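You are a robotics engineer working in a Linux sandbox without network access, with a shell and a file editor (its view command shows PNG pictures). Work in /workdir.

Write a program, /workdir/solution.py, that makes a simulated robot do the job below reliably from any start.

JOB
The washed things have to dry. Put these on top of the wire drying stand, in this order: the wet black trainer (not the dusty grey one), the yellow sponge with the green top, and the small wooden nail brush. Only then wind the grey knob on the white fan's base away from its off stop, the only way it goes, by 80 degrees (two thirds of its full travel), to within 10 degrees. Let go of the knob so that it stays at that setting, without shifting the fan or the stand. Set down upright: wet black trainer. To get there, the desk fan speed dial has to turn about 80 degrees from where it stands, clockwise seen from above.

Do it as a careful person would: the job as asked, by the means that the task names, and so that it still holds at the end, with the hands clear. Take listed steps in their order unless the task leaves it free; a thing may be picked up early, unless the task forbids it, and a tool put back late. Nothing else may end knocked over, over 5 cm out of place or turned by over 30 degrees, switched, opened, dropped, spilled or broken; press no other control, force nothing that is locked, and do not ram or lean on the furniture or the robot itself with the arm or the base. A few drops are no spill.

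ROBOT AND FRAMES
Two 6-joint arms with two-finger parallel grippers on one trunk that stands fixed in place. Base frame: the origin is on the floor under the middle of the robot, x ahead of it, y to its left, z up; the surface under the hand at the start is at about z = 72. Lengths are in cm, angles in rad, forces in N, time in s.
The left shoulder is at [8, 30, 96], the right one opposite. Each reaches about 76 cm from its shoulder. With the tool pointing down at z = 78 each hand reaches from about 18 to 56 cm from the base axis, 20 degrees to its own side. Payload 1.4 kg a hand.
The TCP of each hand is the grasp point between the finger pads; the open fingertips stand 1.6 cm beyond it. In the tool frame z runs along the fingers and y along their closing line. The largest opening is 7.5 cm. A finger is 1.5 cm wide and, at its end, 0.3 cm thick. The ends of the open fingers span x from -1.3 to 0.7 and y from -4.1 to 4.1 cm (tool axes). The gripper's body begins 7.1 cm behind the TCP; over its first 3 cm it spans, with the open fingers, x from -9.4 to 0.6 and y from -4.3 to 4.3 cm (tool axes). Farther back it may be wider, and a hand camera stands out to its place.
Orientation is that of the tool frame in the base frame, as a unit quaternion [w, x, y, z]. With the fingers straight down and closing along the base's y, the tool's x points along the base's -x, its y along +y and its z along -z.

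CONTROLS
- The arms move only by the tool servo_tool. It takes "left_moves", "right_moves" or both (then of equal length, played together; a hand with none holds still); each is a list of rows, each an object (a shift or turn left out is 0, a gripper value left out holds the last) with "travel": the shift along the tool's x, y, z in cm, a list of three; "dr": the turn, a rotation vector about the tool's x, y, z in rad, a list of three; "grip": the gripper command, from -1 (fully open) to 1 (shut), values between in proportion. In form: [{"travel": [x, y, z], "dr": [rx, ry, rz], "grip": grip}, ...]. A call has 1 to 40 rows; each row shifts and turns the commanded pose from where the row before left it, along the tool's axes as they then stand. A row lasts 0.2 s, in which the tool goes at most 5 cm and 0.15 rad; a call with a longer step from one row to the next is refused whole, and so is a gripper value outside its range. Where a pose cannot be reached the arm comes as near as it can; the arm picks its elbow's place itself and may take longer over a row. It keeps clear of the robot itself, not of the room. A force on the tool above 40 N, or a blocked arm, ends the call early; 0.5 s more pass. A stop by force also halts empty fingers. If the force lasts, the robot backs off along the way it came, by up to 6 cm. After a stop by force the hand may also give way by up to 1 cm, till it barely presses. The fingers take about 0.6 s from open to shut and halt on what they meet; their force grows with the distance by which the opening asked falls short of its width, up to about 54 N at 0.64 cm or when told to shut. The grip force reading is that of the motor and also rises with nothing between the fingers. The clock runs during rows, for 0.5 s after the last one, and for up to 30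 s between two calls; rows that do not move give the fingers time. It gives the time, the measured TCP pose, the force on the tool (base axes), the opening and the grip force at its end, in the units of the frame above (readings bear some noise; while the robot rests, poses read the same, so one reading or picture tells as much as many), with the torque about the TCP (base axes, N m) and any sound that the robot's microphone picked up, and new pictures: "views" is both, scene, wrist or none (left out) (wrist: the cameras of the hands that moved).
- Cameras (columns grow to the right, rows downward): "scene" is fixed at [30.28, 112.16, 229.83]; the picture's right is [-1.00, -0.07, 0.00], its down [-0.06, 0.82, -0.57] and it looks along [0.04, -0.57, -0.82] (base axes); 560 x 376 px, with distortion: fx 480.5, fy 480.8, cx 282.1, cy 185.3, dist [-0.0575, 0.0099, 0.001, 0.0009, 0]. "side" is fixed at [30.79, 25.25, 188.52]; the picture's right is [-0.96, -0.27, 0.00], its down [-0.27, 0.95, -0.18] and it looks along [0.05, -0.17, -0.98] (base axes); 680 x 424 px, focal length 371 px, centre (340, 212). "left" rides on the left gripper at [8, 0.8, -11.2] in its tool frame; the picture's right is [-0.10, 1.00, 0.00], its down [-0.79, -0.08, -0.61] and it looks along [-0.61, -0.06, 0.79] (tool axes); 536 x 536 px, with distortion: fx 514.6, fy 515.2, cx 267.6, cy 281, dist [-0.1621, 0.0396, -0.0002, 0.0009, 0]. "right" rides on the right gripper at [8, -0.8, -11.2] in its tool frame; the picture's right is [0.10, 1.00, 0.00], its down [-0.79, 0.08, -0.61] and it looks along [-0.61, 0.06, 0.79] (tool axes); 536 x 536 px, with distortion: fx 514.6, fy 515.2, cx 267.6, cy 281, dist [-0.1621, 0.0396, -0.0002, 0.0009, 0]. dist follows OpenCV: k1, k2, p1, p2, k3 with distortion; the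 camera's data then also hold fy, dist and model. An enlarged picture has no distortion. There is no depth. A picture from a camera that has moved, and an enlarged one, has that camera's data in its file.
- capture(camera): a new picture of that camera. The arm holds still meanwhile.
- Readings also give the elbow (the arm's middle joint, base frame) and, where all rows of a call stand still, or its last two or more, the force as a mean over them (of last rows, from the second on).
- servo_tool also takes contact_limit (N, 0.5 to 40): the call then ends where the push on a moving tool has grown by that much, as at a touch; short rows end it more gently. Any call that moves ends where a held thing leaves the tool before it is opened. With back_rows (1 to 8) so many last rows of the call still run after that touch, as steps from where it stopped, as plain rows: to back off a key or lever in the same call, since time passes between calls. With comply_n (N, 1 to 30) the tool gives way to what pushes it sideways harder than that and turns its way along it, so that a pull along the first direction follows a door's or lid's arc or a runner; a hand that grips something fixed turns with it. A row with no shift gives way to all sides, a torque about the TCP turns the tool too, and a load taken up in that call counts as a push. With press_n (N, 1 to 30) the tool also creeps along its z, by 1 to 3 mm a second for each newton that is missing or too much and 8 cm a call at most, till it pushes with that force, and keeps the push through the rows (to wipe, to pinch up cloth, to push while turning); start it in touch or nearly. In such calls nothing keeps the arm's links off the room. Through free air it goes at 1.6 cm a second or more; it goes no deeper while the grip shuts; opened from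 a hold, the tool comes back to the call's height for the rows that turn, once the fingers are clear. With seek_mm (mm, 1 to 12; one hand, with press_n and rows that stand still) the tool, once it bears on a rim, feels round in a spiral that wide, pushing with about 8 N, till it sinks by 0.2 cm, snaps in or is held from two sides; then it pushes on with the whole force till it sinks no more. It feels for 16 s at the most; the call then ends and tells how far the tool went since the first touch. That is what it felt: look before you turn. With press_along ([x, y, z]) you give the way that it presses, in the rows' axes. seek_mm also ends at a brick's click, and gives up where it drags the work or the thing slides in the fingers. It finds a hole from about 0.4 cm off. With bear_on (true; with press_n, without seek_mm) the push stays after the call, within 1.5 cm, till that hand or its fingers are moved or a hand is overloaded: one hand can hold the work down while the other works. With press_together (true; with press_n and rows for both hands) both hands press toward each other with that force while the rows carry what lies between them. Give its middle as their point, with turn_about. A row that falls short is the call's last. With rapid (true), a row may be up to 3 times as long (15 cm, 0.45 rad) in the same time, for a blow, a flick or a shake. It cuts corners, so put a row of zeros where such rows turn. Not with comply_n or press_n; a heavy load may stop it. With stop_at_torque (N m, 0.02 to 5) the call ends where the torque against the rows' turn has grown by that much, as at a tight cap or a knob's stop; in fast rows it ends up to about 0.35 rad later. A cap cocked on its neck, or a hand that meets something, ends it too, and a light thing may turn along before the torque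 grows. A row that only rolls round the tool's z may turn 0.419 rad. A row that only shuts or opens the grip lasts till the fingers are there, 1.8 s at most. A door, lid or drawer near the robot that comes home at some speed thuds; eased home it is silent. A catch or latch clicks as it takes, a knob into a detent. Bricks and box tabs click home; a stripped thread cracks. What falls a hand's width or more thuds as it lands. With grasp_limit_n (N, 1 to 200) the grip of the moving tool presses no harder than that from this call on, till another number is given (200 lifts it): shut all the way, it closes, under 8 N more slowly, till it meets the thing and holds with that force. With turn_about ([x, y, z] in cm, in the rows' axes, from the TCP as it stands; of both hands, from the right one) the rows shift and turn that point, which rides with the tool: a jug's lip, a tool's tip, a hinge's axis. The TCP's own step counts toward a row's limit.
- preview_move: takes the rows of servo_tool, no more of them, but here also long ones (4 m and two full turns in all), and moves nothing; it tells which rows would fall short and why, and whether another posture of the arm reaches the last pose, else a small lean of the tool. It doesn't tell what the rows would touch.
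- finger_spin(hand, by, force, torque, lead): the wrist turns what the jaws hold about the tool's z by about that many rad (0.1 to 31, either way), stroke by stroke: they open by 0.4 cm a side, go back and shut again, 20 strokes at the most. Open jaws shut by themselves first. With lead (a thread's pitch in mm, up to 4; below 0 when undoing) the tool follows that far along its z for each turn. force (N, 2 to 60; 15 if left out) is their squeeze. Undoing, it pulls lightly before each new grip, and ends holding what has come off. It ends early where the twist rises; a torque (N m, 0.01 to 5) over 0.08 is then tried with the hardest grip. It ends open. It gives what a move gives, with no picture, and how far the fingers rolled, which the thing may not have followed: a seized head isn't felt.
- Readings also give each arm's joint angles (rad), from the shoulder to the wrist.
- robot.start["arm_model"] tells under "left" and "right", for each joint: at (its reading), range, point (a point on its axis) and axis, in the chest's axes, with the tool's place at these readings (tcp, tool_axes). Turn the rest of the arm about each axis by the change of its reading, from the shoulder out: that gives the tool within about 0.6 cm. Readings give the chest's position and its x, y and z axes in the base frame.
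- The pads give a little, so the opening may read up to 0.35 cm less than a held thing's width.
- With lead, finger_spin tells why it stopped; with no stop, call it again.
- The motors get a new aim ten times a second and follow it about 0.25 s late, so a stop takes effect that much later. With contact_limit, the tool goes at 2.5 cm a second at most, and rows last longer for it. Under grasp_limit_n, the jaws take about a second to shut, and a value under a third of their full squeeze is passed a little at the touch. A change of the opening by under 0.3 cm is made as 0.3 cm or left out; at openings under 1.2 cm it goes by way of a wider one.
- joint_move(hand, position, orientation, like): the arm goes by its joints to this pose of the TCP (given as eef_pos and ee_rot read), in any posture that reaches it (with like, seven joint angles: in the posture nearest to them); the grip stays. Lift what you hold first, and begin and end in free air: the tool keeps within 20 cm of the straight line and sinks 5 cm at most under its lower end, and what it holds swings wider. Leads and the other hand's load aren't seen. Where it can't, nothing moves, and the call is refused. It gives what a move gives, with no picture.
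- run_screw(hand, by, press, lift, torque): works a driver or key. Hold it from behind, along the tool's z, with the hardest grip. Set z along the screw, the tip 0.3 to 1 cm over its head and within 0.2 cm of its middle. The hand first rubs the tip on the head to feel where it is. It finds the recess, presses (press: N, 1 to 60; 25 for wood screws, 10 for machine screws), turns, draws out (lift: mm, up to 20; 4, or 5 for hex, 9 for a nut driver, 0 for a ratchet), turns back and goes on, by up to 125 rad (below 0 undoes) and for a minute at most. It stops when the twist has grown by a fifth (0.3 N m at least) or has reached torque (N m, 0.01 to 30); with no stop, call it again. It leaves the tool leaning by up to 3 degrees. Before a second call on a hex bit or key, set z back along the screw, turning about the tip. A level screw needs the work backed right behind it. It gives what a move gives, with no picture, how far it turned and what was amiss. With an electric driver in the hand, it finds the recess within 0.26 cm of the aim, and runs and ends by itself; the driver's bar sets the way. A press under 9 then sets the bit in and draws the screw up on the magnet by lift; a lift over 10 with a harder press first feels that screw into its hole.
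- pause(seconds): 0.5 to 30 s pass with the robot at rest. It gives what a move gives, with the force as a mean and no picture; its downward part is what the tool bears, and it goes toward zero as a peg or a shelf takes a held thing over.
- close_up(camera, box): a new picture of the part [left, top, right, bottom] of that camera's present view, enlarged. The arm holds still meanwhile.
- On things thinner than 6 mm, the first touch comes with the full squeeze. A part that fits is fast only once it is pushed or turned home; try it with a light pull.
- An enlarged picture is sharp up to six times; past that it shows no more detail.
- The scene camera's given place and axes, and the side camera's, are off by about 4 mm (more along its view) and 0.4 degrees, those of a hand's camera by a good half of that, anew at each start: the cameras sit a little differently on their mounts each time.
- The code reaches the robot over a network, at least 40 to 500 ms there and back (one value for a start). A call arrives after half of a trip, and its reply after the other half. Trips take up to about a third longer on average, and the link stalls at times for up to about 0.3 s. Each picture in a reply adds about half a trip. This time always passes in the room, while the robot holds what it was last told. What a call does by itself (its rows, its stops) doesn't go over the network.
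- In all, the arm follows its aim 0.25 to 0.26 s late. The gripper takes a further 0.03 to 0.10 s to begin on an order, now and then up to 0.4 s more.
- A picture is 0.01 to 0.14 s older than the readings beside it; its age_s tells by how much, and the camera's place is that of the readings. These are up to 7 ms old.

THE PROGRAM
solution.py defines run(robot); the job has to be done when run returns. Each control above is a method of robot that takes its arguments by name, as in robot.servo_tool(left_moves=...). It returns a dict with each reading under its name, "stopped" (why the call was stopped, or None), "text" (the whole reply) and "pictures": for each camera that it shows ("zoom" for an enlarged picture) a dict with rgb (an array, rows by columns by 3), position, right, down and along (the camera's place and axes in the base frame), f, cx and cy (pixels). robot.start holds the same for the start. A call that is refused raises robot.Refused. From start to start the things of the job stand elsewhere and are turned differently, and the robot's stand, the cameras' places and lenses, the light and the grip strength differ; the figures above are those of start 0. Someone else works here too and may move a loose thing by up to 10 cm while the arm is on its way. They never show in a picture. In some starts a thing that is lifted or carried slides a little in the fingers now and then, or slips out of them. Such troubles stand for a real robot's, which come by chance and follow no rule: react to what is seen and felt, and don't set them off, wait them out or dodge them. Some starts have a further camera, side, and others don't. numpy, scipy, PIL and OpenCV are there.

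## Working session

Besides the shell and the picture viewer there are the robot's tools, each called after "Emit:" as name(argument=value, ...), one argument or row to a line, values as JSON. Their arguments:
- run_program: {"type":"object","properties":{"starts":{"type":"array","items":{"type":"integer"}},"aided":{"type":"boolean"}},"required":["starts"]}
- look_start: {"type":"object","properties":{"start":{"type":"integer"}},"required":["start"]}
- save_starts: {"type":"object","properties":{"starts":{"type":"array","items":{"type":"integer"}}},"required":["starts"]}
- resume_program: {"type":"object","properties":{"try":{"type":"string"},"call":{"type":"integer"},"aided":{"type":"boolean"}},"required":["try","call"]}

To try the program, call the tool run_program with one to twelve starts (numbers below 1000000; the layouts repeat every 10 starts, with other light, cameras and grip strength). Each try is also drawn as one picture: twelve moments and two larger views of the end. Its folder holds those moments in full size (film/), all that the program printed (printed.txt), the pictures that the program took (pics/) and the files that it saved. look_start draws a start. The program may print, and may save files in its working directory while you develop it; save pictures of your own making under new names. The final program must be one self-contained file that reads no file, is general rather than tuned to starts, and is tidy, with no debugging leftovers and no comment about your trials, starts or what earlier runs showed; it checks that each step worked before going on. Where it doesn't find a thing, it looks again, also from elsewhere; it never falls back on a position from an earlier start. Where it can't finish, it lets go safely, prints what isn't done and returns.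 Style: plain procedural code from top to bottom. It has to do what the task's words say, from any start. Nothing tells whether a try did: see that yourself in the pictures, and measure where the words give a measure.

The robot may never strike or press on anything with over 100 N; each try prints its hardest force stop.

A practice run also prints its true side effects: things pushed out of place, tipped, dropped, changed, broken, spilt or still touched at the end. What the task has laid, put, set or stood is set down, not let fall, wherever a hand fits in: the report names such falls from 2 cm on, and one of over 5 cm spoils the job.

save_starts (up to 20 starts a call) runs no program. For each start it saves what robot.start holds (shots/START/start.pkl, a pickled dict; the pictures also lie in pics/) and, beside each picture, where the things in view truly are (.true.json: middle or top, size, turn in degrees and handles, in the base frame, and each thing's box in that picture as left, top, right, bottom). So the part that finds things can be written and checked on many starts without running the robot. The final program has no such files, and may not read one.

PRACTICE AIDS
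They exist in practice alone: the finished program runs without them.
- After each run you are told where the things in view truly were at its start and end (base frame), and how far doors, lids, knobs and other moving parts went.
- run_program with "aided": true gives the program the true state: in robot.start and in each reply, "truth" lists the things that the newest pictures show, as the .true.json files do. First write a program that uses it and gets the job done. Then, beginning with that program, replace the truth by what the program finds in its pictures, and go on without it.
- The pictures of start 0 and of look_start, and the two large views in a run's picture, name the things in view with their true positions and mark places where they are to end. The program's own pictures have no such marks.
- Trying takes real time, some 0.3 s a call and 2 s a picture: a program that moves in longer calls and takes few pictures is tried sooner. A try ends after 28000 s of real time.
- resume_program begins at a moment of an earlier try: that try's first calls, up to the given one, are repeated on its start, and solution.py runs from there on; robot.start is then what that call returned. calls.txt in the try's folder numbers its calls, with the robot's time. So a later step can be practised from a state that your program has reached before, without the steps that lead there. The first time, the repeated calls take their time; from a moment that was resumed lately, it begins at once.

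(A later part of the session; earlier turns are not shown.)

```bash
cd /workdir && cat src/1_head.py src/2_shapes.py src/3_vision.py
```

```text
"""Put the wet trainer, the sponge and the nail brush on the drying stand, then set the fan's knob.

Lengths are in cm and angles in rad. Things are found by fitting simple solid models to the
pictures: roughly with the fixed cameras, then finely with the camera of the hand that is to
take them. A thing's "place" is a 4 x 4 matrix. A hand's pose is a "station": x, y, z, heading,
sideways roll and forward lean of the fingers.
"""
from itertools import product
from types import SimpleNamespace

import cv2
import numpy as np
from scipy.optimize import minimize
from scipy.spatial import ConvexHull
from scipy.spatial.transform import Rotation

DEG = np.pi / 180
UP = np.array([0.0, 0.0, 1.0])
TABLE_Z = 72.0
STAND_Z = TABLE_Z + 12.8
OPEN, KNOB_OPENING = 7.5, 5.4
THINGS = ["trainer", "sponge", "brush"]
SHOULDERS = {"left": np.array([6.0, 30.0, 96.0]), "right": np.array([6.0, -30.0, 96.0])}
PARKED = {"left": np.array([21, 33, 100, 10 * DEG, 0, 15 * DEG]),
          "right": np.array([21, -33, 100, -10 * DEG, 0, 15 * DEG])}


class Unfinished(Exception):
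    """The job cannot be carried on."""


# ---------------------------------------------------------------- geometry

def unit(angle):
    return np.stack([np.cos(angle), np.sin(angle), 0 * angle], -1)


def wrap(angle, period=2 * np.pi):
    return (angle + period / 2) % period - period / 2


def dot(a, b):
    return (a * b).sum(-1)


def turn(vector):
    return cv2.Rodrigues(np.asarray(vector, float))[0]


def bearing(vector):
    return np.arctan2(vector[..., 1], vector[..., 0])


def place_at(position, axes):
    place = np.eye(4)
    place[:3, :3], place[:3, 3] = axes, position
    return place


def apply(place, points):
    return np.asarray(points) @ place[:3, :3].T + place[:3, 3]


def nudged(place, shift, spin, pivot):
    """The place turned by a rotation vector about the pivot, and shifted."""
    axes = turn(spin)
    return place_at(pivot + shift - axes @ pivot, axes) @ place


def tool_axes(stations):
    angles = np.asarray(stations)[..., 3:] * [1, 1, -1] + [0, 0, np.pi]
    return Rotation.from_euler("ZXY", angles).as_matrix()


def tool_place(station):
    return place_at(station[:3], tool_axes(station))


def station_of(place):
    heading, roll, pitch = Rotation.from_matrix(place[:3, :3]).as_euler("ZXY")
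    return np.array([*place[:3, 3], heading, roll, wrap(np.pi - pitch)])


def raised(stations, height):
    return stations + np.array([0, 0, height, 0, 0, 0])


def backed(grip, height):
    """Above a grip in the plane of the fingers, and drawn back so that their camera sees it."""
    heading, roll, lean = grip[3:]
    back = 1.6 * max(0, height - LOW) * np.tan(lean) * unit(heading)
    aside = height * np.tan(roll) * unit(heading + np.pi / 2)
    return raised(grip, height) - [*(back + aside), 0, 0, 0]


def distance(a, b):
    """How far apart two stations are; a turn counts by what it does 25 cm away."""
    return max(np.linalg.norm((b - a)[:3]), 25 * np.linalg.norm((b - a)[3:]))


def route(stations, step):
    """Stations along the straight legs between the given ones, about step cm apart."""
    path = [stations[0]]
    for a, b in zip(stations, stations[1:]):
        path.extend(np.linspace(a, b, int(distance(a, b) / step) + 2)[1:])


def climb(score, steps, trials):
    """Maximise score, starting from zero with these step sizes; return the argument and value."""
    ways = np.diag(np.array(steps, float))[np.flatnonzero(steps)]
    start = np.zeros(len(ways))
    best = minimize(lambda x: -score(x @ ways), start, method="Nelder-Mead",
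                    options={"initial_simplex": np.vstack([start, np.eye(len(ways))]),
                             "maxfev": trials, "xatol": 0.02, "fatol": np.inf})
    return best.x @ ways, -best.fun


# ---------------------------------------------------------------- models
# A model is a list of convex parts, each with a colour. Its origin is the middle of its foot.

def block(xs, ys, zs):
    return np.array(list(product(xs, ys, zs)), float)


def rounded(length, width, radius, zs):
    corners = block([radius - length / 2, length / 2 - radius],
                    [radius - width / 2, width / 2 - radius], zs)
    rim = radius * unit(np.arange(12) * 30 * DEG)
    points = (corners[:, None] + rim).reshape(-1, 3)
    return points[ConvexHull(points).vertices]


def lathe(centre, axis, *sections):
    """A solid of revolution about the x (0) or z (2) axis, from (offset, radius) sections."""
    circle = np.roll(unit(np.arange(16) * 22.5 * DEG), axis + 1, 1)
    return np.vstack([centre + np.eye(3)[axis] * at + radius * circle for at, radius in sections])


def trainer_model():
    # From heel to toe: x, the sole's two edges, the upper's height and its two edges.
    ribs = [(-11.4, -0.9, 0.5, 8.6, -0.3, 0.1), (-10.0, -2.9, 3.0, 8.5, -2.0, 1.6),
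            (-7.0, -3.5, 3.5, 7.8, -2.7, 2.6), (-3.5, -3.4, 3.3, 8.0, -2.4, 2.0),
            (-0.5, -3.6, 3.2, 8.8, -2.3, 2.1), (3.0, -4.6, 4.4, 7.1, -1.7, 1.9),
            (6.0, -4.5, 4.7, 5.5, -2.5, 3.1), (9.5, -3.5, 4.2, 5.2, -1.4, 2.5),
            (12.0, -1.9, 3.0, 3.9, -1.0, 2.4), (13.2, 0.2, 1.2, 3.0, -0.3, 0.8)]
    sole, upper = [], []
    for x, right, left, height, top_right, top_left in ribs:
        spring = np.interp(x, [6, 13], [0, 1.1])
        sole.append(block([x], [right, left], [spring, spring + 2]))
        upper.append(np.vstack([block([x], [right, left], [spring + 2]),
                                block([x], [top_right, top_left], [height])]))
    spans = [(0, 3), (2, 5), (4, 10)]
    opening = rounded(8.6, 4.4, 2.1, [7.9, 8.0]) + [-5.8, 0, 0]
    return ([("white", np.vstack(sole[a:b])) for a, b in spans]
            + [("charcoal", np.vstack(upper[a:b])) for a, b in spans] + [("black", opening)])


def finger_parts(opening):
    """The two fingers, in tool axes."""
    # From tip to root: the span along x, the thickness and z.
    ribs = [((-0.5, 0.7), 0.2, 1.35), ((-2.8, 0.75), 0.65, -1.5), ((-9.4, 0.6), 2.7, -5.3)]
    sections = [block(xs, [opening / 2, opening / 2 + thick], [z]) for xs, thick, z in ribs]
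    return [np.vstack(sections[i:i + 2]) * [1, side, 1] for i in (0, 1) for side in (1, -1)]


STAND_HALF = np.array([15.3, 12.8])
KNOB = np.array([-6.0, 0, 0])  # The fan faces along its own -x; the knob is at the front.
MODELS = {
    "trainer": trainer_model(),
    "sponge": [("yellow", rounded(9, 6, 0.6, [0, 2.4])), ("green", rounded(9, 6, 0.6, [2.4, 3.2]))],
    "brush": [("bristle", rounded(8.4, 2.8, 1.0, [0, 1.5])),
              ("wood", rounded(9.5, 3.6, 1.3, [1.5, 3.3]))],
    "stand": [("wires", block([-15.3, 15.3], [-12.8, 12.8], [12.6]))]
    + [("rod", block([x - 0.25, x + 0.25], [-12.8, 12.8], [12.4, 12.8])) for x in (-15, 15)]
    + [("rod", block([-15.3, 15.3], [y - 0.25, y + 0.25], [12.4, 12.8])) for y in (-12.5, 12.5)],
    "fan": [("casing", lathe([0, 0, 26.5], 0, (2, 5.5), (8, 5.3), (11.5, 4))),
            ("cage", lathe([0, 0, 26.5], 0, (-7.5, 5), (-6, 11), (-3.15, 13.4), (1.5, 8))),
            ("blades", lathe([0, 0, 26.5], 0, (-4.2, 10.5), (-2, 10.5))),
            ("white", lathe([0, 0, 0], 2, (0, 10.2), (1.1, 10.2), (3.6, 3))),
            ("white", lathe(KNOB, 2, (1, 3.3), (3.6, 3.3))),
            ("white", lathe([0.5, 0, 0], 2, (3, 1.7), (13, 1.7))),
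            ("spot", lathe(KNOB, 2, (3.6, 1.6), (5.05, 1.5)))],
    "knob": [("grey", lathe([0, 0, 0], 2, (3.6, 1.58), (4.88, 1.45), (5.03, 1.31))),
             ("grey", np.vstack([block([-1.4, 1.4], [-0.39, 0.39], [5.0, 5.97]),
                                 block([-1.34, 1.34], [-0.33, 0.33], [6.03])])),
             ("pointer", block([0.57, 1.41], [-0.1, 0.1], [6.17, 6.24]))],
}
MODELS["foot"] = MODELS["fan"][3:]
MODELS["profile"] = [("dark", part) for _, part in MODELS["knob"][:2]]
MODELS["fingers"] = [("dark", part) for part in finger_parts(KNOB_OPENING)]
MODELS["open fingers"] = [("dark", part) for part in finger_parts(OPEN)]
MODELS["collar"] = [(colour, part * [1, 1, 1.15]) for colour, part in MODELS["trainer"]
                    if part[:, 0].max() < 0]
CORNERS = {name: np.vstack([part for _, part in model]) for name, model in MODELS.items()}
PALM = block([-9.4, 0.6], [-6.4, 6.4], [-9.5, -5.3])
TRUNK = block([-9, 15.5], [-42, 42], [83, 89.3])


def middle_of(name, place):
    return apply(place, (CORNERS[name].min(0) + CORNERS[name].max(0)) / 2)


def shifted_by(name, old, new):
    return np.linalg.norm(apply(new, CORNERS[name]) - apply(old, CORNERS[name]), axis=1).max()


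def resting(name, point, heading, roll):
    """The place of a thing that lies on this point, rolled about its long axis."""
    axes = turn(UP * heading) @ turn([roll, 0, 0])
    if not roll:
        return place_at(point, axes)
    corners = CORNERS[name] @ axes.T
    middle = middle_of(name, place_at(0, axes))
    return place_at(point - np.array([*middle[:2], corners[:, 2].min()]), axes)


def stand_margin(world, point):
    """How far inside the edge of the stand's top this point lies, seen from above."""
    return (STAND_HALF - abs(apply(np.linalg.inv(world.places["stand"]), point)[..., :2])).min(-1)


def hand_balls(opening):
    """Balls (x, y, z, radius in tool axes) that stand in for the hand; the first six are tips."""
    finger = [(-0.3, 0.2, 1.1, 0.5), (-0.3, 0.5, -1.0, 0.8), (-2.2, 0.5, -1.3, 0.8),
              (-0.6, 0.9, -3.6, 1.2), (-4.6, 0.9, -3.6, 1.2), (-0.8, 1.2, -6.0, 1.5),
              (-8.0, 1.2, -6.2, 1.5)]
    balls = [(x, side * (opening / 2 + y), z, r) for x, y, z, r in finger for side in (1, -1)]
    balls += [(x, y, -8.8, 2.0) for x in (-7.6, -4.4, -1.2) for y in (-3.2, 0, 3.2)]
    balls += [(-4.4, 0, -12.5, 3.4), (-4.4, 0, -17, 3.8), (1.5, 0, -14.5, 1.0),
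              (4.8, 0, -12.9, 1.0), (8, 0, -11.2, 1.7)]
    return np.array(balls)


def arm_posture(hand, stations):
    """Balls for the arm's links at these stations, and the reach (cm) that it has to spare."""
    upper, fore = 26.39, 25.23
    axes = tool_axes(stations)
    wrist = stations[:, :3] - axes @ [4.44, 0, 16.61]
    swing = bearing(wrist - SHOULDERS[hand])
    out, across = unit(swing), unit(swing + np.pi / 2)
    pitch = np.arctan2(dot(axes[..., 2], out), axes[:, 2, 2]) % (2 * np.pi)
    link = np.sin(pitch)[:, None] * out + np.cos(pitch)[:, None] * UP
    back = np.cross(across, link)
    roll = np.arctan2(dot(axes[..., 0], np.cross(axes[..., 2], back)), dot(axes[..., 0], back))
    shoulder, joint = SHOULDERS[hand] + 2 * out, wrist - 7.41 * link
    ahead, above = dot(joint - shoulder, out), (joint - shoulder)[:, 2]
    span = np.hypot(ahead, above)
    bend = np.arccos(np.clip((span ** 2 - upper ** 2 - fore ** 2) / (2 * upper * fore), -1, 1))
    lift = np.arctan2(ahead, above) - np.arctan2(fore * np.sin(bend), upper + fore * np.cos(bend))
    elbow = shoulder + upper * (np.sin(lift)[:, None] * out + np.cos(lift)[:, None] * UP)
    leeway = np.min([1.536 - abs(pitch - lift - bend - 0.241), 2.06 - abs(roll), 2.81 - bend,
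                     1.536 + lift, 1.4 - abs(np.arcsin(dot(axes[..., 2], across))),
                     2.9 - abs(stations[:, 3])], 0)
    links = [wrist - 6.5 * back, wrist, *np.linspace(joint, elbow, 6),
             *np.linspace(elbow, shoulder, 6)[1:], shoulder - 4 * UP]
    return np.stack(links, 1), np.minimum(upper + fore - span, 15 * leeway)


# ---------------------------------------------------------------- seeing

COLOURS = ["table", "white", "charcoal", "black", "yellow", "green", "bristle", "wood", "wires",
           "rod", "casing", "cage", "blades", "spot", "grey", "pointer", "dark"]
KEY_COLOURS = {"trainer": ["charcoal"], "sponge": ["green", "yellow"], "brush": ["wood"],
               "stand": ["wires"], "fan": ["white"], "foot": ["white"], "knob": ["grey"],
               "collar": ["charcoal"], "profile": ["dark"], "fingers": ["dark"], "open fingers": ["dark"]}
KEY_HEIGHTS = {"trainer": 5, "sponge": 3, "brush": 3, "stand": 12.6, "fan": 1.5}
HEADINGS = {"trainer": range(0, 360, 45), "sponge": range(0, 180, 45), "brush": range(0, 180, 45),
            "stand": range(0, 180, 45), "fan": range(-120, 121, 20)}
RESTING_ROLLS = {"trainer": (0, 100, -100), "sponge": (0, 180, 90, -90), "brush": (0, 180, 90, -90)}
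PART_OF = {"foot": "fan", "knob": "fan", "profile": "fan", "fingers": "fan", "collar": "trainer"}
FAINT = ["bristle", "casing", "cage", "blades"]
RANGE = (20, 76), (-48, 62)
VIEW_RADII = {"trainer": 24, "sponge": 14, "brush": 14, "stand": 32, "fan": 32, "foot": 14, "knob": 2.8,
              "collar": 10}


def project(picture, points):
    """Where points lie in a picture, lens distortion included."""
    offset = points - picture["position"]
    depth = np.maximum(offset @ picture["along"], 1e-3)
    x, y = offset @ picture["right"] / depth, offset @ picture["down"] / depth
    k1, k2, p1, p2, k3 = picture.get("dist", np.zeros(5))
    r2 = np.minimum(x * x + y * y, 1.2)
    gain = 1 + r2 * (k1 + r2 * (k2 + r2 * k3))
    x, y = (x * gain + 2 * p1 * x * y + p2 * (r2 + 2 * x * x),
            y * gain + 2 * p2 * x * y + p1 * (r2 + 2 * y * y))
    return np.stack([picture["cx"] + picture["f"] * x,
                     picture["cy"] + picture.get("fy", picture["f"]) * y], -1)


def fill(view, image, points, value):
    """Paint the outline of a convex solid into an image of this view."""
    seen = (points - view.position) @ view.lens
    pixels = (16 * seen[:, :2] / np.maximum(seen[:, 2:], 1.0)).astype(np.int32)
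    if seen[:, 2].max() > 1:
        cv2.fillConvexPoly(image, cv2.convexHull(pixels), value, shift=4)


def ground(view, height):
    """The point at this height that each pixel of the view looks at."""
    reach = (height - view.position[2]) / np.minimum(view.rays[..., 2:], -1e-3)
    return view.position + view.rays * reach


def within(points, xs, ys):
    x, y = points[..., 0], points[..., 1]
    return (x > xs[0]) & (x < xs[1]) & (y > ys[0]) & (y < ys[1])


def disc(radius):
    return cv2.getStructuringElement(cv2.MORPH_ELLIPSE, (2 * max(1, round(radius)) + 1,) * 2)


def hull_of(mask):
    """The convex hull of a mask, less its specks."""
    hull = cv2.morphologyEx(np.uint8(mask), cv2.MORPH_OPEN, disc(4))
    return cv2.fillConvexPoly(hull, cv2.convexHull(cv2.findNonZero(hull)), 1) if hull.any() else hull


def robot_mask(world, view):
    mask = np.zeros(view.rays.shape[:2], np.uint8)
    for hand in SHOULDERS:
        at, opening = station(world, hand), world.readings[hand + "_grip_width"]
        if np.linalg.norm(at[:3] - view.position) < 15:
            own = np.zeros_like(mask)
            for part in [PALM, *finger_parts(opening)]:
                fill(view, own, apply(tool_place(at), part), 1)
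            mask |= cv2.dilate(own, disc(0.018 * view.focal))
            continue
        balls = hand_balls(opening)
        centres = np.vstack([apply(tool_place(at), balls[:, :3]), arm_posture(hand, at[None])[0][0]])
        radii = np.pad(balls[:, 3] + 1.3, (0, len(centres) - len(balls)), constant_values=5.5)
        for centre, radius in zip(centres, radii):
            if (centre - view.position) @ view.axes[2] > 10:
                fill(view, mask, centre + radius * unit(np.arange(12) * 30 * DEG) @ view.axes, 1)
    if world.held:
        carried = tool_place(station(world, world.held.hand)) @ world.held.in_hand
        fill(view, mask, apply(carried, 1.2 * CORNERS[world.held.name]), 1)
    if ((TRUNK - view.position) @ view.axes[2]).min() > 10:
        fill(view, mask, TRUNK, 1)
    return mask


def things_mask(world, view, names):
    mask = np.zeros(view.valid.shape, np.uint8)
    for name in names:
        if (world.places[name][:3, 3] - view.position) @ view.axes[2] > 5:
            for _, part in MODELS[name]:
                fill(view, mask, apply(world.places[name], part), 1)
    return cv2.dilate(mask, disc(0.6 * view.scale)) > 0


def grade_colours(world, view, rgb):
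    """For each colour, how much each pixel looks like it (-1 to 1), judged against the table."""
    def above(value, limit, width):
        return np.clip((value - limit) / width, -1, 1)

    def every(*grades):
        return np.min(grades, 0)

    logs = np.log(cv2.GaussianBlur(rgb, (0, 0), 0.8) + 6)
    tones = np.dstack([logs[..., 0] - logs[..., 1], logs[..., 2] - logs[..., 1], logs[..., 1]])
    bare = view.valid & within(ground(view, TABLE_Z), (24, 75), (-42, 70))
    bare &= ~things_mask(world, view, world.places.keys() - {"stand"})
    samples = tones[bare if bare.sum() > 200 else view.valid]
    pinkness = samples[:, 0] + samples[:, 1]
    reference = np.median(samples[pinkness >= np.percentile(pinkness, 45)], 0)
    red, blue, light = np.moveaxis(tones - reference, -1, 0)

    pink = red + blue + 0.08 * light
    table = every(above(pink, -0.17, 0.06), above(blue, -0.15, 0.07), above(-red, -0.25, 0.1))
    white = every(above(light, 0.45, 0.2), above(-red, 0.05, 0.05), above(blue, -0.2, 0.08))
    wood = every(above(light, 0.15, 0.2), above(-blue, 0.13, 0.08),
                 above(blue, -0.5, 0.1), above(red + 0.2 * light, -0.15, 0.08))
    wood = np.maximum(wood, 0.7 * above(rgb[..., 1], 243, 6))  # Close by, it may be overexposed.
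    wood = np.minimum(wood, 0.25 + hull_of(view.valid & (table > 0.5)))  # The room has wood, too.
    sharp = np.log(rgb[..., 1] + 6)
    thin = cv2.morphologyEx(sharp, cv2.MORPH_TOPHAT, disc(0.6 * view.scale))
    mesh = cv2.morphologyEx(thin, cv2.MORPH_CLOSE, disc(1.1 * view.scale))
    mesh = np.log(cv2.morphologyEx(mesh, cv2.MORPH_OPEN, disc(1.1 * view.scale)) + 0.02)
    wires = above(mesh - np.percentile(mesh[view.valid], 35), 0.5, 0.3)
    spot = cv2.morphologyEx(light, cv2.MORPH_BLACKHAT, disc(2.3 * view.scale))
    sky = cv2.dilate(above(blue - red, 0.42, 0.1), disc(1.0 * view.scale))
    shade = np.log(rgb.max(-1) + 6)
    view.light = light
    view.tones = tones - reference #DEV
    view.reference = reference #DEV
    return {
        "table": table,
        "white": white,
        "charcoal": every(above(-pink, 0.17, 0.06), above(-light, -0.5, 0.15),
                          above(red, -0.46, 0.06), above(blue, -0.24, 0.06)),
        "black": above(-light, 1.15, 0.4),
        "yellow": every(above(-blue, 0.3, 0.12), above(-pink, 0.35, 0.12), above(red, -0.4, 0.1)),
        "green": every(above(-red, 0.36, 0.12), above(-blue, 0.12, 0.08)),
        "bristle": 0.3 * above(-light, 0.4, 0.25),
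        "wood": wood,
        "wires": wires,
        "rod": wires + 3 * above(thin, 0.3, 0.3) + 2,
        "casing": 0.3 * white,
        "cage": 0.1 * np.maximum(wires, white),
        "blades": 0.1 * np.maximum(wires, white) + 0.4 * (sky + 1),
        "spot": 4 * every(above(spot, 0.42, 0.2), above(light + spot, 0.5, 0.2)) + 3,
        "grey": above(-light, -np.percentile(light[view.valid], [4, 55]).mean(), 0.15),
        "pointer": 0 * light,
        "dark": above(cv2.GaussianBlur(shade, (0, 0), 0.4 * view.scale), shade, 0.2),
    }


def make_view(world, picture, centre, radius, size=220):
    """Re-aim a picture at a ball of this radius, undistorted, with the robot masked out."""
    position = np.array(picture["position"], float)
    distance = np.linalg.norm(centre - position)
    along = (centre - position) / distance
    right = np.cross(picture["down"], along)
    right /= np.linalg.norm(right)
    axes = np.array([right, np.cross(along, right), along])
    scale, middle = size / 2 / radius, (size - 1) / 2
    focal = scale * distance
    rows, columns = (np.mgrid[:size, :size] - middle) / focal
    view = SimpleNamespace(position=position, axes=axes, scale=scale, focal=focal,
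                           lens=axes.T @ [[focal, 0, 0], [0, focal, 0], [middle, middle, 1]],
                           rays=np.dstack([columns, rows, np.ones_like(rows)]) @ axes)
    pixels = project(picture, position + view.rays).astype(np.float32)
    height, width = picture["rgb"].shape[:2]
    view.valid = within(pixels, (1, width - 2), (1, height - 2)) & (robot_mask(world, view) == 0)
    if view.valid.sum() < 500:
        return None
    smooth = cv2.GaussianBlur(picture["rgb"].astype(np.float32), (0, 0), 0.4 * picture["f"] / focal)
    view.rgb = cv2.remap(smooth, pixels, None, cv2.INTER_LINEAR, borderMode=cv2.BORDER_REPLICATE)
    grades = grade_colours(world, view, view.rgb)
    view.grades = np.array([0 * view.light] + [grades[colour] for colour in COLOURS], np.float32)
    return view


def grade_of(view, colours):
    return view.grades[[1 + COLOURS.index(colour) for colour in colours]].max(0)


def visible(world, view, name, place):
    """The pixels in which neither the robot nor another known thing stands before this one."""
    def stands_before(other):
        if other == "stand":
            return place[2, 3] < STAND_Z - 4
        offset = (world.places[other] - place)[:3, 3]
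        return name == "stand" or offset @ (view.position - place[:3, 3]) > 0

    others = world.places.keys() - {PART_OF.get(name, name)}
    return view.valid & ~things_mask(world, view, filter(stands_before, others))


def paint(view, name, place):
    """An image that holds, for each pixel, the colour of the model's part seen there."""
    labels = np.zeros(view.valid.shape, np.uint8)
    from_above = (view.position - place[:3, 3]) @ place[:3, 2] > 0
    for colour, part in MODELS[name][::1 if from_above else -1]:
        fill(view, labels, apply(place, part), 1 + COLOURS.index(colour))
    return labels


def fit(world, views, name, guesses, steps):
    """Move each guessed place until the model covers its colours; return the best and its quality.

    The quality (up to 1) tells how well the thing stands out from what lies around it.
    """
    views = list(filter(None, views))
    if not views:
        return guesses[0], 0.0
    masks = [visible(world, view, name, guesses[0]) for view in views]
    grades = [(view.grades * mask).ravel() for view, mask in zip(views, masks)]
    pixels = np.arange(masks[0].size)
    steps = np.array(steps, float)

    def changed(guess, change):
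        # Shifts go along the thing's own axes or, if all three are free, along those of the view.
        ways = views[0].axes if steps[:3].all() else turn(-UP * bearing(guess[:3, 0]))
        return nudged(guess, change[:3] @ ways, change[3:], middle_of(name, guess))

    def cover(guess, change):
        if (abs(change) > 4 * steps).any():
            return -1e9
        place = changed(guess, change)
        return sum(grade[paint(view, name, place).ravel() * np.intp(len(pixels)) + pixels].sum()
                   for view, grade in zip(views, grades))

    def settle(guess, change, share, trials):
        more, value = climb(lambda x: cover(guess, change + x), share * steps, trials)
        return value, guess, change + more

    found = [(0, guess, np.zeros(6)) for guess in guesses]
    for keep, share, trials in ((None, 1, 35), (3, -0.7, 100), (1, 0.4, 400), (1, -0.3, 400)):
        found = sorted((settle(*start, share, trials) for _, *start in found[:keep]),
                       key=lambda result: -result[0])
    place = changed(*found[0][1:])
    inner, outer, shown = [], [], 0.0
    for view, mask in zip(views, masks):
        labels = paint(view, name, place)
        body = ~np.isin(labels, [0] + [1 + COLOURS.index(colour) for colour in FAINT])
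        ring = (cv2.dilate(np.uint8(body), disc(2 * view.scale)) > 0) & (labels == 0) & mask
        inner.append(np.take_along_axis(view.grades, labels[None], 0)[0][body & mask])
        outer.append((grade_of(view, ["table"]) - grade_of(view, KEY_COLOURS[name]))[ring] / 2)
        shown = max(shown, len(inner[-1]) / max(1, body.sum()))
    inner, outer = np.concatenate(inner), np.concatenate(outer)
    if shown < 0.25 or len(outer) < 50:
        return place, 0.0
    return place, (inner.clip(-1, 1).mean() + outer.mean()) / 2


def fit_near(world, name, place, pictures, steps):
    """Fit a thing close to a given place."""
    views = [make_view(world, picture, middle_of(name, place), VIEW_RADII[name])
             for picture in pictures if picture]
    return fit(world, views, name, [place], steps)


def hunches(view, name, height, count):
    """The likeliest points for the thing's middle, at this height, within the arms' range."""
    points = ground(view, height)
    grade = grade_of(view, KEY_COLOURS[name]) * view.valid
    width = 0.17 * np.ptp(CORNERS[name][:, 1]) * view.scale
    around = (grade_of(view, ["table"]) - grade) * view.valid
    heat = cv2.GaussianBlur(grade, (0, 0), width) + 0.4 * cv2.GaussianBlur(around, (0, 0), 3 * width)
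    heat[~(view.valid & within(points, *RANGE))] = -9
    for _ in range(count):
        peak = np.unravel_index(heat.argmax(), heat.shape)
        if heat[peak] > 0:
            yield points[peak]
        heat[np.linalg.norm(points - points[peak], axis=-1) < 0.45 * VIEW_RADII[name]] = -9


def fit_any_way(world, pictures, name, point):
    """Fit a thing that rests on about this point; once handled, it may also have fallen over.

    A place far from where it was last known to be is less likely, which lowers the quality.
    """
    centre = point + UP * (KEY_HEIGHTS[name] + 14 * (name == "fan"))
    views = [make_view(world, picture, centre, VIEW_RADII[name]) for picture in pictures]
    rolls = RESTING_ROLLS[name] if name in world.handled else [0]
    guesses = [resting(name, point, heading * DEG, roll * DEG)
               for heading in HEADINGS[name] for roll in rolls]
    place, quality = fit(world, views, name, guesses, [2, 2, 0, 0, 0, 0.3])
    strayed = np.linalg.norm((place - world.places.get(name, place))[:2, 3])
    return place, quality * within(place[:3, 3], *RANGE) - 0.01 * np.clip(strayed - 12, 0, 25)


def search(world, pictures, name):
    """Look for a thing in these pictures, on the table and, once handled, on the stand."""
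    wide, points = [], []
    for picture in pictures:
        distance = np.linalg.norm(picture["position"] - [48, 0, TABLE_Z])
        wide.append(make_view(world, picture, picture["position"] + distance * picture["along"],
                              distance * min(0.65, picture["cx"] / picture["f"]), 440))
    for view, support in product(filter(None, wide), (TABLE_Z, STAND_Z)):
        if support == TABLE_Z or name in world.handled:
            for point in hunches(view, name, support + KEY_HEIGHTS[name], 4):
                point = np.array([*point[:2], support])
                if (all(np.linalg.norm(point - other) > 4 for other in points)
                        and (support == TABLE_Z or stand_margin(world, point) > -3)):
                    points.append(point)
    if not points:
        return None, 0.0
    place, quality = max((fit_any_way(world, pictures, name, point) for point in points),
                         key=lambda result: result[1])
    if name == "fan":
        # Its foot is round, so its heading only shows clearly once the foot has been found.
        return fit_any_way(world, pictures, name, place[:3, 3])
    return place, quality
```

```bash
cd /workdir && cat src/4_plan.py src/5_motion.py
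```

```text
# ---------------------------------------------------------------- planning

HOVER, LOW = 8.5, 5.2  # Heights over a grip: where the hand arrives, and where it goes straight down.
SAG = {"trainer": 3.5, "sponge": 1.0, "brush": 1.0}  # How far a thing may slide down in the fingers.
# Hand poses before the knob: distance back from it, height over the table, lean in degrees.
KNOB_GRIP = (0.45, 5.05, 65)
KNOB_ABOVE = (1.2, 5.6, 65)
KNOB_ENTRY = (3.6, 6.6, 64)
KNOB_NEAR = (5.0, 8.5, 45)
KNOB_FAR = (10.0, 12.5, 20)
# In tool axes: a hand's camera, and the direction in which the fingers hide least from it.
HAND_CAMERA = np.array([8.0, 0, -11.2])
CLEAR_SIGHT = np.array([-0.47, 0, 0.88])


def outermost(name):
    """A few points of the model that span nearly all of it."""
    reaches = CORNERS[name] / np.ptp(CORNERS[name], axis=0) @ block(*[(-1, 0, 1)] * 3).T
    return CORNERS[name][np.unique(reaches.argmax(0))]


def solids_of(name, place):
    if name == "stand":
        # Fingertips may go a little way under its top, between the legs and over their rails.
        ends, sides = ([14.7, 15.3], [-14.7, -15.3]), ([12.2, 12.8], [-12.2, -12.8])
        core = np.vstack([block([-15.3, 15.3], [-12.8, 12.8], [12.2, 12.8]),
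                          block([-11, 11], [-8.5, 8.5], [0])])
        legs = [block(xs, ys, [0, 12.8]) for xs in ends for ys in sides]
        rails = [block(xs, [-12.8, 12.8], [0, 0.5]) for xs in ends]
        return [apply(place, solid) for solid in [core, *legs, *rails]]
    if name == "fan":
        return [apply(place, part) for _, part in MODELS[name]]
    return [apply(place, outermost(name) * [1, 1, 1.2 if name == "trainer" else 1])]


def gap_meter(solids):
    """A function that gives the distance from points to the nearest of these convex solids."""
    faces = [np.unique(ConvexHull(solid).equations.round(3), axis=0) for solid in solids]

    def gap(points):
        columns = points.reshape(-1, 3).T
        gaps = [(planes[:, :3] @ columns + planes[:, 3:]).max(0) for planes in faces]
        return np.min(gaps, 0).reshape(points.shape[:-1])
    return gap


def obstacles(world, without=()):
    return gap_meter([TRUNK] + [solid for name, place in world.places.items()
                                if name not in without for solid in solids_of(name, place)])


def ball_gaps(gap, stations, balls):
    """Gap of each of the hand's balls at each station, to the obstacles and to the table."""
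    points = stations[:, None, :3] + balls[:, :3] @ tool_axes(stations).transpose(0, 2, 1)
    return gap(points) - balls[:, 3], points[..., 2] - TABLE_Z - balls[:, 3]


def arm_gaps(gap, hand, stations):
    links, spare = arm_posture(hand, stations)
    return gap(links[:, :5]) - 4.0, spare


def room(gap, hand, stations, balls):
    """The least gap between the obstacles and the hand or arm, over all these stations."""
    return min(ball_gaps(gap, stations, balls)[0].min(), arm_gaps(gap, hand, stations)[0].min())


def load_balls(grip, sag=0.0):
    """The held thing, in tool axes, as balls of no size."""
    points = apply(grip.in_hand, outermost(grip.name)) - sag * UP @ tool_axes(grip.aligned)
    return np.pad(points, [(0, 0), (0, 1)])


def plan_path(world, hand, goal, balls, without=()):
    """Stations from where the hand is to the goal, by way of two points that keep it clear."""
    start, gap = station(world, hand), obstacles(world, without)

    def shortfalls(path):
        to_things, to_table = ball_gaps(gap, path, balls)
        to_arm, spare = arm_gaps(gap, hand, path)
        gaps = np.hstack([np.minimum(to_things, to_table + 1), to_arm, 2 + spare[:, None]])
        wanted = np.minimum(3.5, np.linspace(gaps[0], gaps[-1], len(path)).clip(0.5) + 1)
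        return (wanted - gaps).clip(0), gaps[1:-1].min()

    def path_by(vias):
        legs = [start, *vias, goal]
        return np.vstack([np.linspace(a, b, 9)[:-1] for a, b in zip(legs, legs[1:])] + [goal])

    def merit(vias):
        path = path_by(vias)
        length = np.linalg.norm(np.diff(path, axis=0) * [1, 1, 1, 15, 40, 25], axis=1).sum()
        return -(shortfalls(path)[0].max(1) ** 2).sum() - 0.05 * length

    top = max(start[2], goal[2])
    tries = [np.array([raised(a, top + rise - a[2]) for a in np.linspace(start, goal, 11)[picks]])
             for rise in (0, 5, 10, 16) for picks in ([0, 10], [3, 7], [0, 5], [5, 10])]
    vias = max(tries, key=merit)
    leaning = 0 if world.held else 0.2
    change, _ = climb(lambda x: merit(vias + x.reshape(2, 6)), [4, 4, 4, 0.3, 0, leaning] * 2, 300)
    vias = vias + change.reshape(2, 6)
    if shortfalls(route([start, *vias, goal], 1.0))[1] < -0.5:
        return None
    return [*vias, goal]


def trainer_grips(place):
    """One finger goes inside the collar. Both are rolled to match its wall, which leans inward."""
    for side, way, lean, twist in product((1, -1), (1, -1), (12, 22, 28, 34, 40), range(-20, 21, 10)):
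        heading = wrap(bearing(place[:3, 1] * side * way) - np.pi / 2)
        point = apply(place, [-5.7, 2.5 * side, 5.8]) - 0.06 * (34 - lean) * unit(heading)
        aligned = np.array([*point, heading, way * 8 * DEG, lean * DEG])
        yield SimpleNamespace(
            kind=(side, way, lean), station=aligned + [0, 0, 0, twist * DEG, 0, 0], aligned=aligned,
            width=0.9, opening=4.4, merit=-abs(lean - 27) / 15 - abs(twist) / 10)


def block_grips(name, place):
    """Grips across a small thing; in a tight place twisted, rolled aside or near its end.

    It may be set down with a little more or less lean, since it then swings level in the fingers.
    """
    heights, middle = apply(place, CORNERS[name])[:, 2], middle_of(name, place)
    middle[2] = max(heights.min() + 2.3, heights.max() - 1.5)
    for axis, width in zip(place[:3, :3].T, np.ptp(CORNERS[name], axis=0)):
        if abs(axis[2]) > 0.7 or width > OPEN - 1:
            continue
        opening = min(OPEN, width + 2.6)
        twists, rolls = ((0, -15, 15), (0, -15, 15, -28, 28)) if opening < OPEN else ((0,), (0, -18, 18))
        for way, lean, back, twist, roll, tilt in product(
                (1, -1), range(0, 50, 7), (0, 1.5, 3), twists, rolls, (0, -14, 14)):
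            heading = wrap(bearing(axis * way) - np.pi / 2)
            square = np.array([*(middle - back * unit(heading)), heading, 0, lean * DEG])
            lower_finger = (opening / 2 + 0.3) * np.sin(abs(roll) * DEG)
            yield SimpleNamespace(
                kind=lean + tilt, width=width, opening=opening,
                station=backed(square + np.array([0, 0, 0, twist, roll, 0]) * DEG,
                               max(0, lower_finger - 0.9)),
                aligned=square + np.array([0, 0, 0, 0, roll / 2, tilt]) * DEG,
                merit=-((lean - 23) / 15) ** 2 - back ** 2 / 8
                - abs(twist) / 10 - abs(roll) / 7 - abs(tilt) / 7)


def clear_grips(world, name, without=()):
    """The grips that a hand can reach and has room for, best first; of each kind only the best.

    Closing fingers turn the thing into line with them: it is then held as from "aligned".
    """
    place, gap, best = world.places[name], obstacles(world, (name, *without)), {}
    grips = list(trainer_grips(place) if name == "trainer" else block_grips(name, place))
    descents = np.array([backed(grip.station, height) for height in (0, 2.5, LOW, HOVER) for grip in grips])
    to_hand = ball_gaps(gap, descents, hand_balls(max(grip.opening for grip in grips)))[0].min(1)
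    for hand in SHOULDERS:
        to_arm, spares = arm_gaps(gap, hand, descents)
        clears = np.minimum(to_hand, to_arm.min(1)).reshape(4, -1).min(0)
        for grip, clear, spare in zip(grips, clears, spares.reshape(4, -1).min(0)):
            merit = grip.merit + 0.5 * min(spare, 3) + min(clear, 3) + 3 * min(clear - 1.5, 0)
            merit -= 2 * sum(distance(grip.station, failed) < 2 for failed in world.failed[hand])
            rival = best.get((hand, grip.kind))
            if clear > -0.7 and spare > 0.5 and (not rival or merit > rival.merit):
                best[hand, grip.kind] = SimpleNamespace(**{
                    **vars(grip), "name": name, "hand": hand, "merit": merit, "clear": clear,
                    "in_hand": np.linalg.inv(tool_place(grip.aligned)) @ place})
    return sorted(best.values(), key=lambda grip: -grip.merit)[:16]


def spots_for(world, grips):
    """Ways to set a thing on the stand from these grips: the best for each place and direction."""
    name, stand = grips[0].name, world.places["stand"]
    grid = apply(stand, block(np.arange(-13.5, 14, 1.5), np.arange(-12, 13, 1.5), [0]))
    least, ample = (-2, 1.0) if name == "trainer" else (0, 2.5)
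    knob_hand = np.vstack([apply(tool_place(at), hand_balls(OPEN)[:, :3])
                           for at in knob_stations(world.places["fan"])])
    found = []
    for grip in grips:
        headings = bearing(stand[:3, 3] - SHOULDERS[grip.hand]) + np.arange(-80, 81, 10) * DEG
        spots = np.array([[*point, heading, *grip.aligned[4:]] for point in grid for heading in headings])
        points = load_balls(grip)[:, :3] @ tool_axes(spots).transpose(0, 2, 1)
        spots[:, 2] = STAND_Z - points[..., 2].min(1)
        points += spots[:, None, :3]
        inside, middles = stand_margin(world, points).min(1), points.mean(1)
        spare = np.minimum(*(arm_posture(grip.hand, raised(spots, up))[1] for up in (0, SAG[name] + 4)))
        wires_crossed = np.ptp(points @ stand[:3, 0], axis=1) / 1.5
        to_knob_hand = np.linalg.norm(middles[:, None] - knob_hand, axis=-1).min(1)
        merits = (grip.merit + 2 * np.minimum(inside, ample) + np.minimum(spare, 2)
                  + np.minimum(wires_crossed, 4) + np.minimum(to_knob_hand - 11, 0))
        for later in THINGS[THINGS.index(name) + 1:]:
            # Leave room over what still lies on the table, in case that is moved toward the stand.
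            apart = np.linalg.norm((points - world.places[later][:3, 3])[..., :2], axis=-1).min(1)
            merits += (0.25 if name == "trainer" else 0.1) * np.minimum(apart - 18, 0)
        for i in np.flatnonzero((inside > least) & (stand_margin(world, middles) > (5 if name == "trainer" else 2.5)) & (spare > 0.7)):
            cell = (*(middles[i, :2] // 2.8), spots[i, 3] // (30 * DEG))
            found.append((merits[i], cell, grip, spots[i]))

    gap, best = obstacles(world, (name, "stand")), {}
    for merit, cell, grip, spot in sorted(found, key=lambda entry: -entry[0]):
        if cell not in best:
            balls = np.vstack([hand_balls(release_opening(grip)), load_balls(grip)])
            way_out = np.array([spot, backed(spot, LOW), backed(spot, HOVER)])
            clear = room(gap, grip.hand, way_out, balls)
            best[cell] = clear > 0.7 and SimpleNamespace(
                grip=grip, station=spot, place=tool_place(spot) @ grip.in_hand,
                merit=merit + crowding(clear),
                balls=np.vstack([np.column_stack([apply(tool_place(at), balls[:, :3]), balls[:, 3]])
                                 for at in (spot, way_out[2], grip.station)]))
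    return list(filter(None, best.values()))


def release_opening(grip):
    return min(grip.opening, grip.width + (3.5 if grip.name == "trainer" else 1.5))


def crowding(gap):
    return np.minimum(gap - 3, 0) - 20 * (gap < 0.7)


def plan_spot(world, grips):
    """Choose a grip and a spot on the stand that also leave room for the things still to come."""
    first = THINGS.index(grips[0].name)
    choices = [spots_for(world, grips)]
    if not choices[0]:
        return None
    for later in range(first + 1, len(THINGS)):
        grips = clear_grips(world, THINGS[later], without=THINGS[first:later])
        choices.append(grips and spots_for(world, grips))
    choices = list(filter(None, choices))

    def conflicts(earlier, later):
        gap = gap_meter(solids_of(earlier[0].grip.name, np.eye(4)))
        balls = np.array([spot.balls for spot in later], np.float32)
        return np.array([crowding((gap(apply(np.linalg.inv(spot.place), balls[..., :3]))
                                   - balls[..., 3]).min(1)) for spot in earlier])

    merits = [np.array([spot.merit for spot in spots]) for spots in choices]
    if len(choices) == 2:
        merits[0] += (conflicts(*choices) + merits[1]).max(1)
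    if len(choices) == 3:
        rest = conflicts(*choices[1:]) + merits[1][:, None] + merits[2]
        merits[0] += [(rest + second[:, None] + third).max() for second, third in
                      zip(conflicts(choices[0], choices[1]), conflicts(choices[0], choices[2]))]
    return choices[0][merits[0].argmax()]


def plan_outlook(world, point):
    """A hand and a station from which its camera has this point well in view."""
    gap, best, best_merit = obstacles(world), None, -np.inf
    for hand, lean, distance, swing in product(SHOULDERS, (-15, 0, 15, 30), (44, 38, 32), (0, -30, 30)):
        at = np.array([0, 0, 0, bearing(point - SHOULDERS[hand]) + swing * DEG, 0, lean * DEG])
        at[:3] = point - apply(tool_place(at), HAND_CAMERA + distance * CLEAR_SIGHT)
        merit = distance / 4 - lean / 15 - abs(swing) / 30
        if (merit > best_merit and at[0] < 42 and at[2] > STAND_Z + 6
                and arm_posture(hand, at[None])[1] > 1 and room(gap, hand, at[None], hand_balls(OPEN)) > 3):
            best, best_merit = (hand, at), merit
    return best


def knob_station(fan, back, height, lean, swing=0.0):
    """The hand before the knob, pointing at it from a heading swung off the fan's axis (degrees)."""
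    spot = KNOB - back * unit(swing * DEG) + height * UP
    return station_of(fan @ tool_place(np.array([*spot, swing * DEG, 0, lean * DEG])))


def knob_stations(fan):
    return [knob_station(fan, *KNOB_GRIP, swing) for swing in (-12, 12)] + [
        knob_station(fan, *KNOB_NEAR), knob_station(fan, *KNOB_FAR)]


# ---------------------------------------------------------------- moving and looking

FAIR, GOOD = 0.35, 0.5  # Qualities of a fit: enough to go by, and enough to stop searching.


def call(world, control, **arguments):
    reply = getattr(world.robot, control)(**arguments)
    if "time_s" in reply:
        world.readings = reply
    return reply


def station(world, hand):
    w, x, y, z = world.readings[hand + "_ee_rot"]
    axes = Rotation.from_quat([x, y, z, w]).as_matrix()
    return station_of(place_at(world.readings[hand + "_eef_pos"], axes))


def follow(world, hand, stations, step, **options):
    """Give the hand the steps between these stations; return why it was stopped, if it was."""
    path = route(stations, step)
    axes = tool_axes(path)
    rows = [{"travel": (shift @ a).tolist(), "dr": Rotation.from_matrix(a.T @ b).as_rotvec().tolist()}
            for shift, a, b in zip(np.diff(path[:, :3], axis=0), axes, axes[1:])]
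    for first in range(0, len(rows), 40):
        reply = call(world, "servo_tool", **{hand + "_moves": rows[first:first + 40]}, **options)
        if reply["stopped"]:
            return reply["stopped"]
    return None


def move(world, hand, goals, step=3.0, **options):
    return follow(world, hand, [station(world, hand), *goals], step, **options)


def reach(world, hand, goals, step=3.0, slack=0.3, **options):
    """Move, then take up what the soft joints have left undone."""
    stopped = move(world, hand, goals, step, **options)
    for _ in range(2):
        error = goals[-1] - station(world, hand)
        if stopped or max(np.linalg.norm(error[:3]), 12 * np.linalg.norm(error[3:])) < slack:
            break
        stopped = move(world, hand, goals[-1:], 1.0, **options)
    return stopped


def set_fingers(world, hand, opening, **options):
    """Open or shut the fingers; return the opening that they come to."""
    row = {"grip": float(np.clip(1 - 2 * opening / OPEN, -1, 1))}
    return call(world, "servo_tool", **{hand + "_moves": [row]}, **options)[hand + "_grip_width"]


def press_down(world, hand, depth):
    """Let the hand sink, by about depth at most, till it or what it holds bears on something."""
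    heights = [station(world, hand)[2]]
    for count in (20, *[8] * int(depth)):
        down = (-UP @ tool_axes(station(world, hand))).tolist()
        reply = call(world, "servo_tool", **{hand + "_moves": [{"travel": [0, 0, 0]}] * count},
                     press_n=3, press_along=down)
        heights.append(station(world, hand)[2])
        if reply["stopped"] or heights[-2] - heights[-1] < 0.5 or heights[0] - heights[-1] > depth:
            return


def travel(world, hand, goal, slack=0.25, without=()):
    """Go to a station along a clear path; return whether the hand got there."""
    balls = hand_balls(world.readings[hand + "_grip_width"])
    if world.held:
        balls = np.vstack([balls, load_balls(world.held, SAG[world.held.name])])
    path = plan_path(world, hand, goal, balls, without)
    if path is None or reach(world, hand, path, 2.0 if world.held else 3.0, slack):
        return False
    return np.linalg.norm((station(world, hand) - goal)[:3]) < 1.5 + slack


def park(world, but=None):
    for hand, goal in PARKED.items():
        if hand != but and np.linalg.norm((station(world, hand) - goal)[:3]) > 4:
            travel(world, hand, goal, slack=3)


def snap(world, camera, centre=None, radius=None):
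    """A picture from this camera, enlarged around a ball if one is given; None if out of view."""
    if centre is None:
        return call(world, "capture", camera=camera)["pictures"][camera]
    whole = snap(world, camera) if camera in SHOULDERS else world.robot.start["pictures"][camera]
    pixels = project(whole, centre + radius * np.vstack([np.eye(3), -np.eye(3)]))
    size = whole["rgb"].shape[1::-1]
    low, high = np.clip([pixels.min(0), pixels.max(0)], 0, size).astype(int)
    if (high - low).min() < 16:
        return None
    box = [*low.tolist(), *high.tolist()]
    return call(world, "close_up", camera=camera, box=box)["pictures"]["zoom"]


def fixed_pictures(world, *ball):
    return [snap(world, camera, *ball) for camera in world.robot.start["pictures"]
            if camera not in SHOULDERS]


def outlooks(world, near, fixed):
    """Pictures from the fixed cameras, then from the hands all over the table, nearest first."""
    park(world)
    if fixed:
        yield fixed_pictures(world)
    points = sorted(block([31, 50], [-32, -11, 11, 33], [TABLE_Z]),
                    key=lambda point: np.linalg.norm(point - near))
    for point in [near, *points]:
        hand, at = plan_outlook(world, point) or (None, None)
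        if hand:
            park(world, but=hand)
            set_fingers(world, hand, OPEN)
            if travel(world, hand, at, slack=3):
                yield [snap(world, hand)]


def find(world, names, fixed=True):
    """Locate these things anew, looking from one place after another till each is seen well."""
    known = [middle_of(name, world.places[name]) for name in names if name in world.places]
    qualities = dict.fromkeys(names, FAIR)
    for pictures in outlooks(world, known[0] if known else np.array([35, -15, TABLE_Z]), fixed):
        for name in names:
            if qualities[name] < GOOD:
                place, quality = search(world, pictures, name)
                if quality > qualities[name]:
                    world.places[name], qualities[name] = place, quality
        if min(qualities.values()) >= GOOD:
            break
    park(world)
    for name in names:
        if qualities[name] == FAIR:
            raise Unfinished(f"the {name} was not found")
    if fixed and "trainer" in names:
        # The fixed cameras tell best where it lies lengthwise, if they see it at all.
        look_again(world, "trainer")


def look_again(world, name, hand=None, steps=(1.5, 1.5, 0, 0, 0, 0.15), least=FAIR):
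    """Fit a thing near its last place, with a hand's camera or else with the fixed ones.

    If it is seen, note its place and return how far off it was; if not, return infinity.
    """
    old, model = world.places[name], name
    if hand and name == "trainer":
        # From so close only the collar shows, and it hardly tells how far off it is.
        model, steps, least = "collar", (0.9, 0.8, 0.05, 0, 0, 0), least - 0.1
    ball = middle_of(name, old), VIEW_RADII[name]
    pictures = [snap(world, hand)] if hand else fixed_pictures(world, *ball)
    place, quality = fit_near(world, model, old, pictures, steps)
    if quality < least:
        return np.inf
    world.places[name] = place
    return shifted_by(name, old, place)


def camera_error(world, hand, view, fingers):
    """How far the fingers seem to lie from where they are read; the same holds for what is near them."""
    tool, everywhere = tool_place(station(world, hand)), SimpleNamespace(**vars(view))
    everywhere.valid = np.ones_like(view.valid)
    return (fit(world, [everywhere], fingers, [tool], (0.25, 0.25, 0.25, 0, 0, 0))[0] - tool)[:3, 3]


def check_on(world, name):
    """Whether a thing has stayed where it was, as far as the fixed cameras can tell."""
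    old = world.places[name]
    pictures = fixed_pictures(world, middle_of(name, old), VIEW_RADII[name])
    place, quality = fit_near(world, name, old, pictures, (2.5, 2.5, 0, 0, 0, 0.1))
    if name in THINGS and quality and quality < FAIR:
        place, quality = search(world, fixed_pictures(world), name)
    if quality < GOOD + 0.1 or shifted_by(name, old, place) < 1.5:
        return True
    world.places[name] = place
    return False
```

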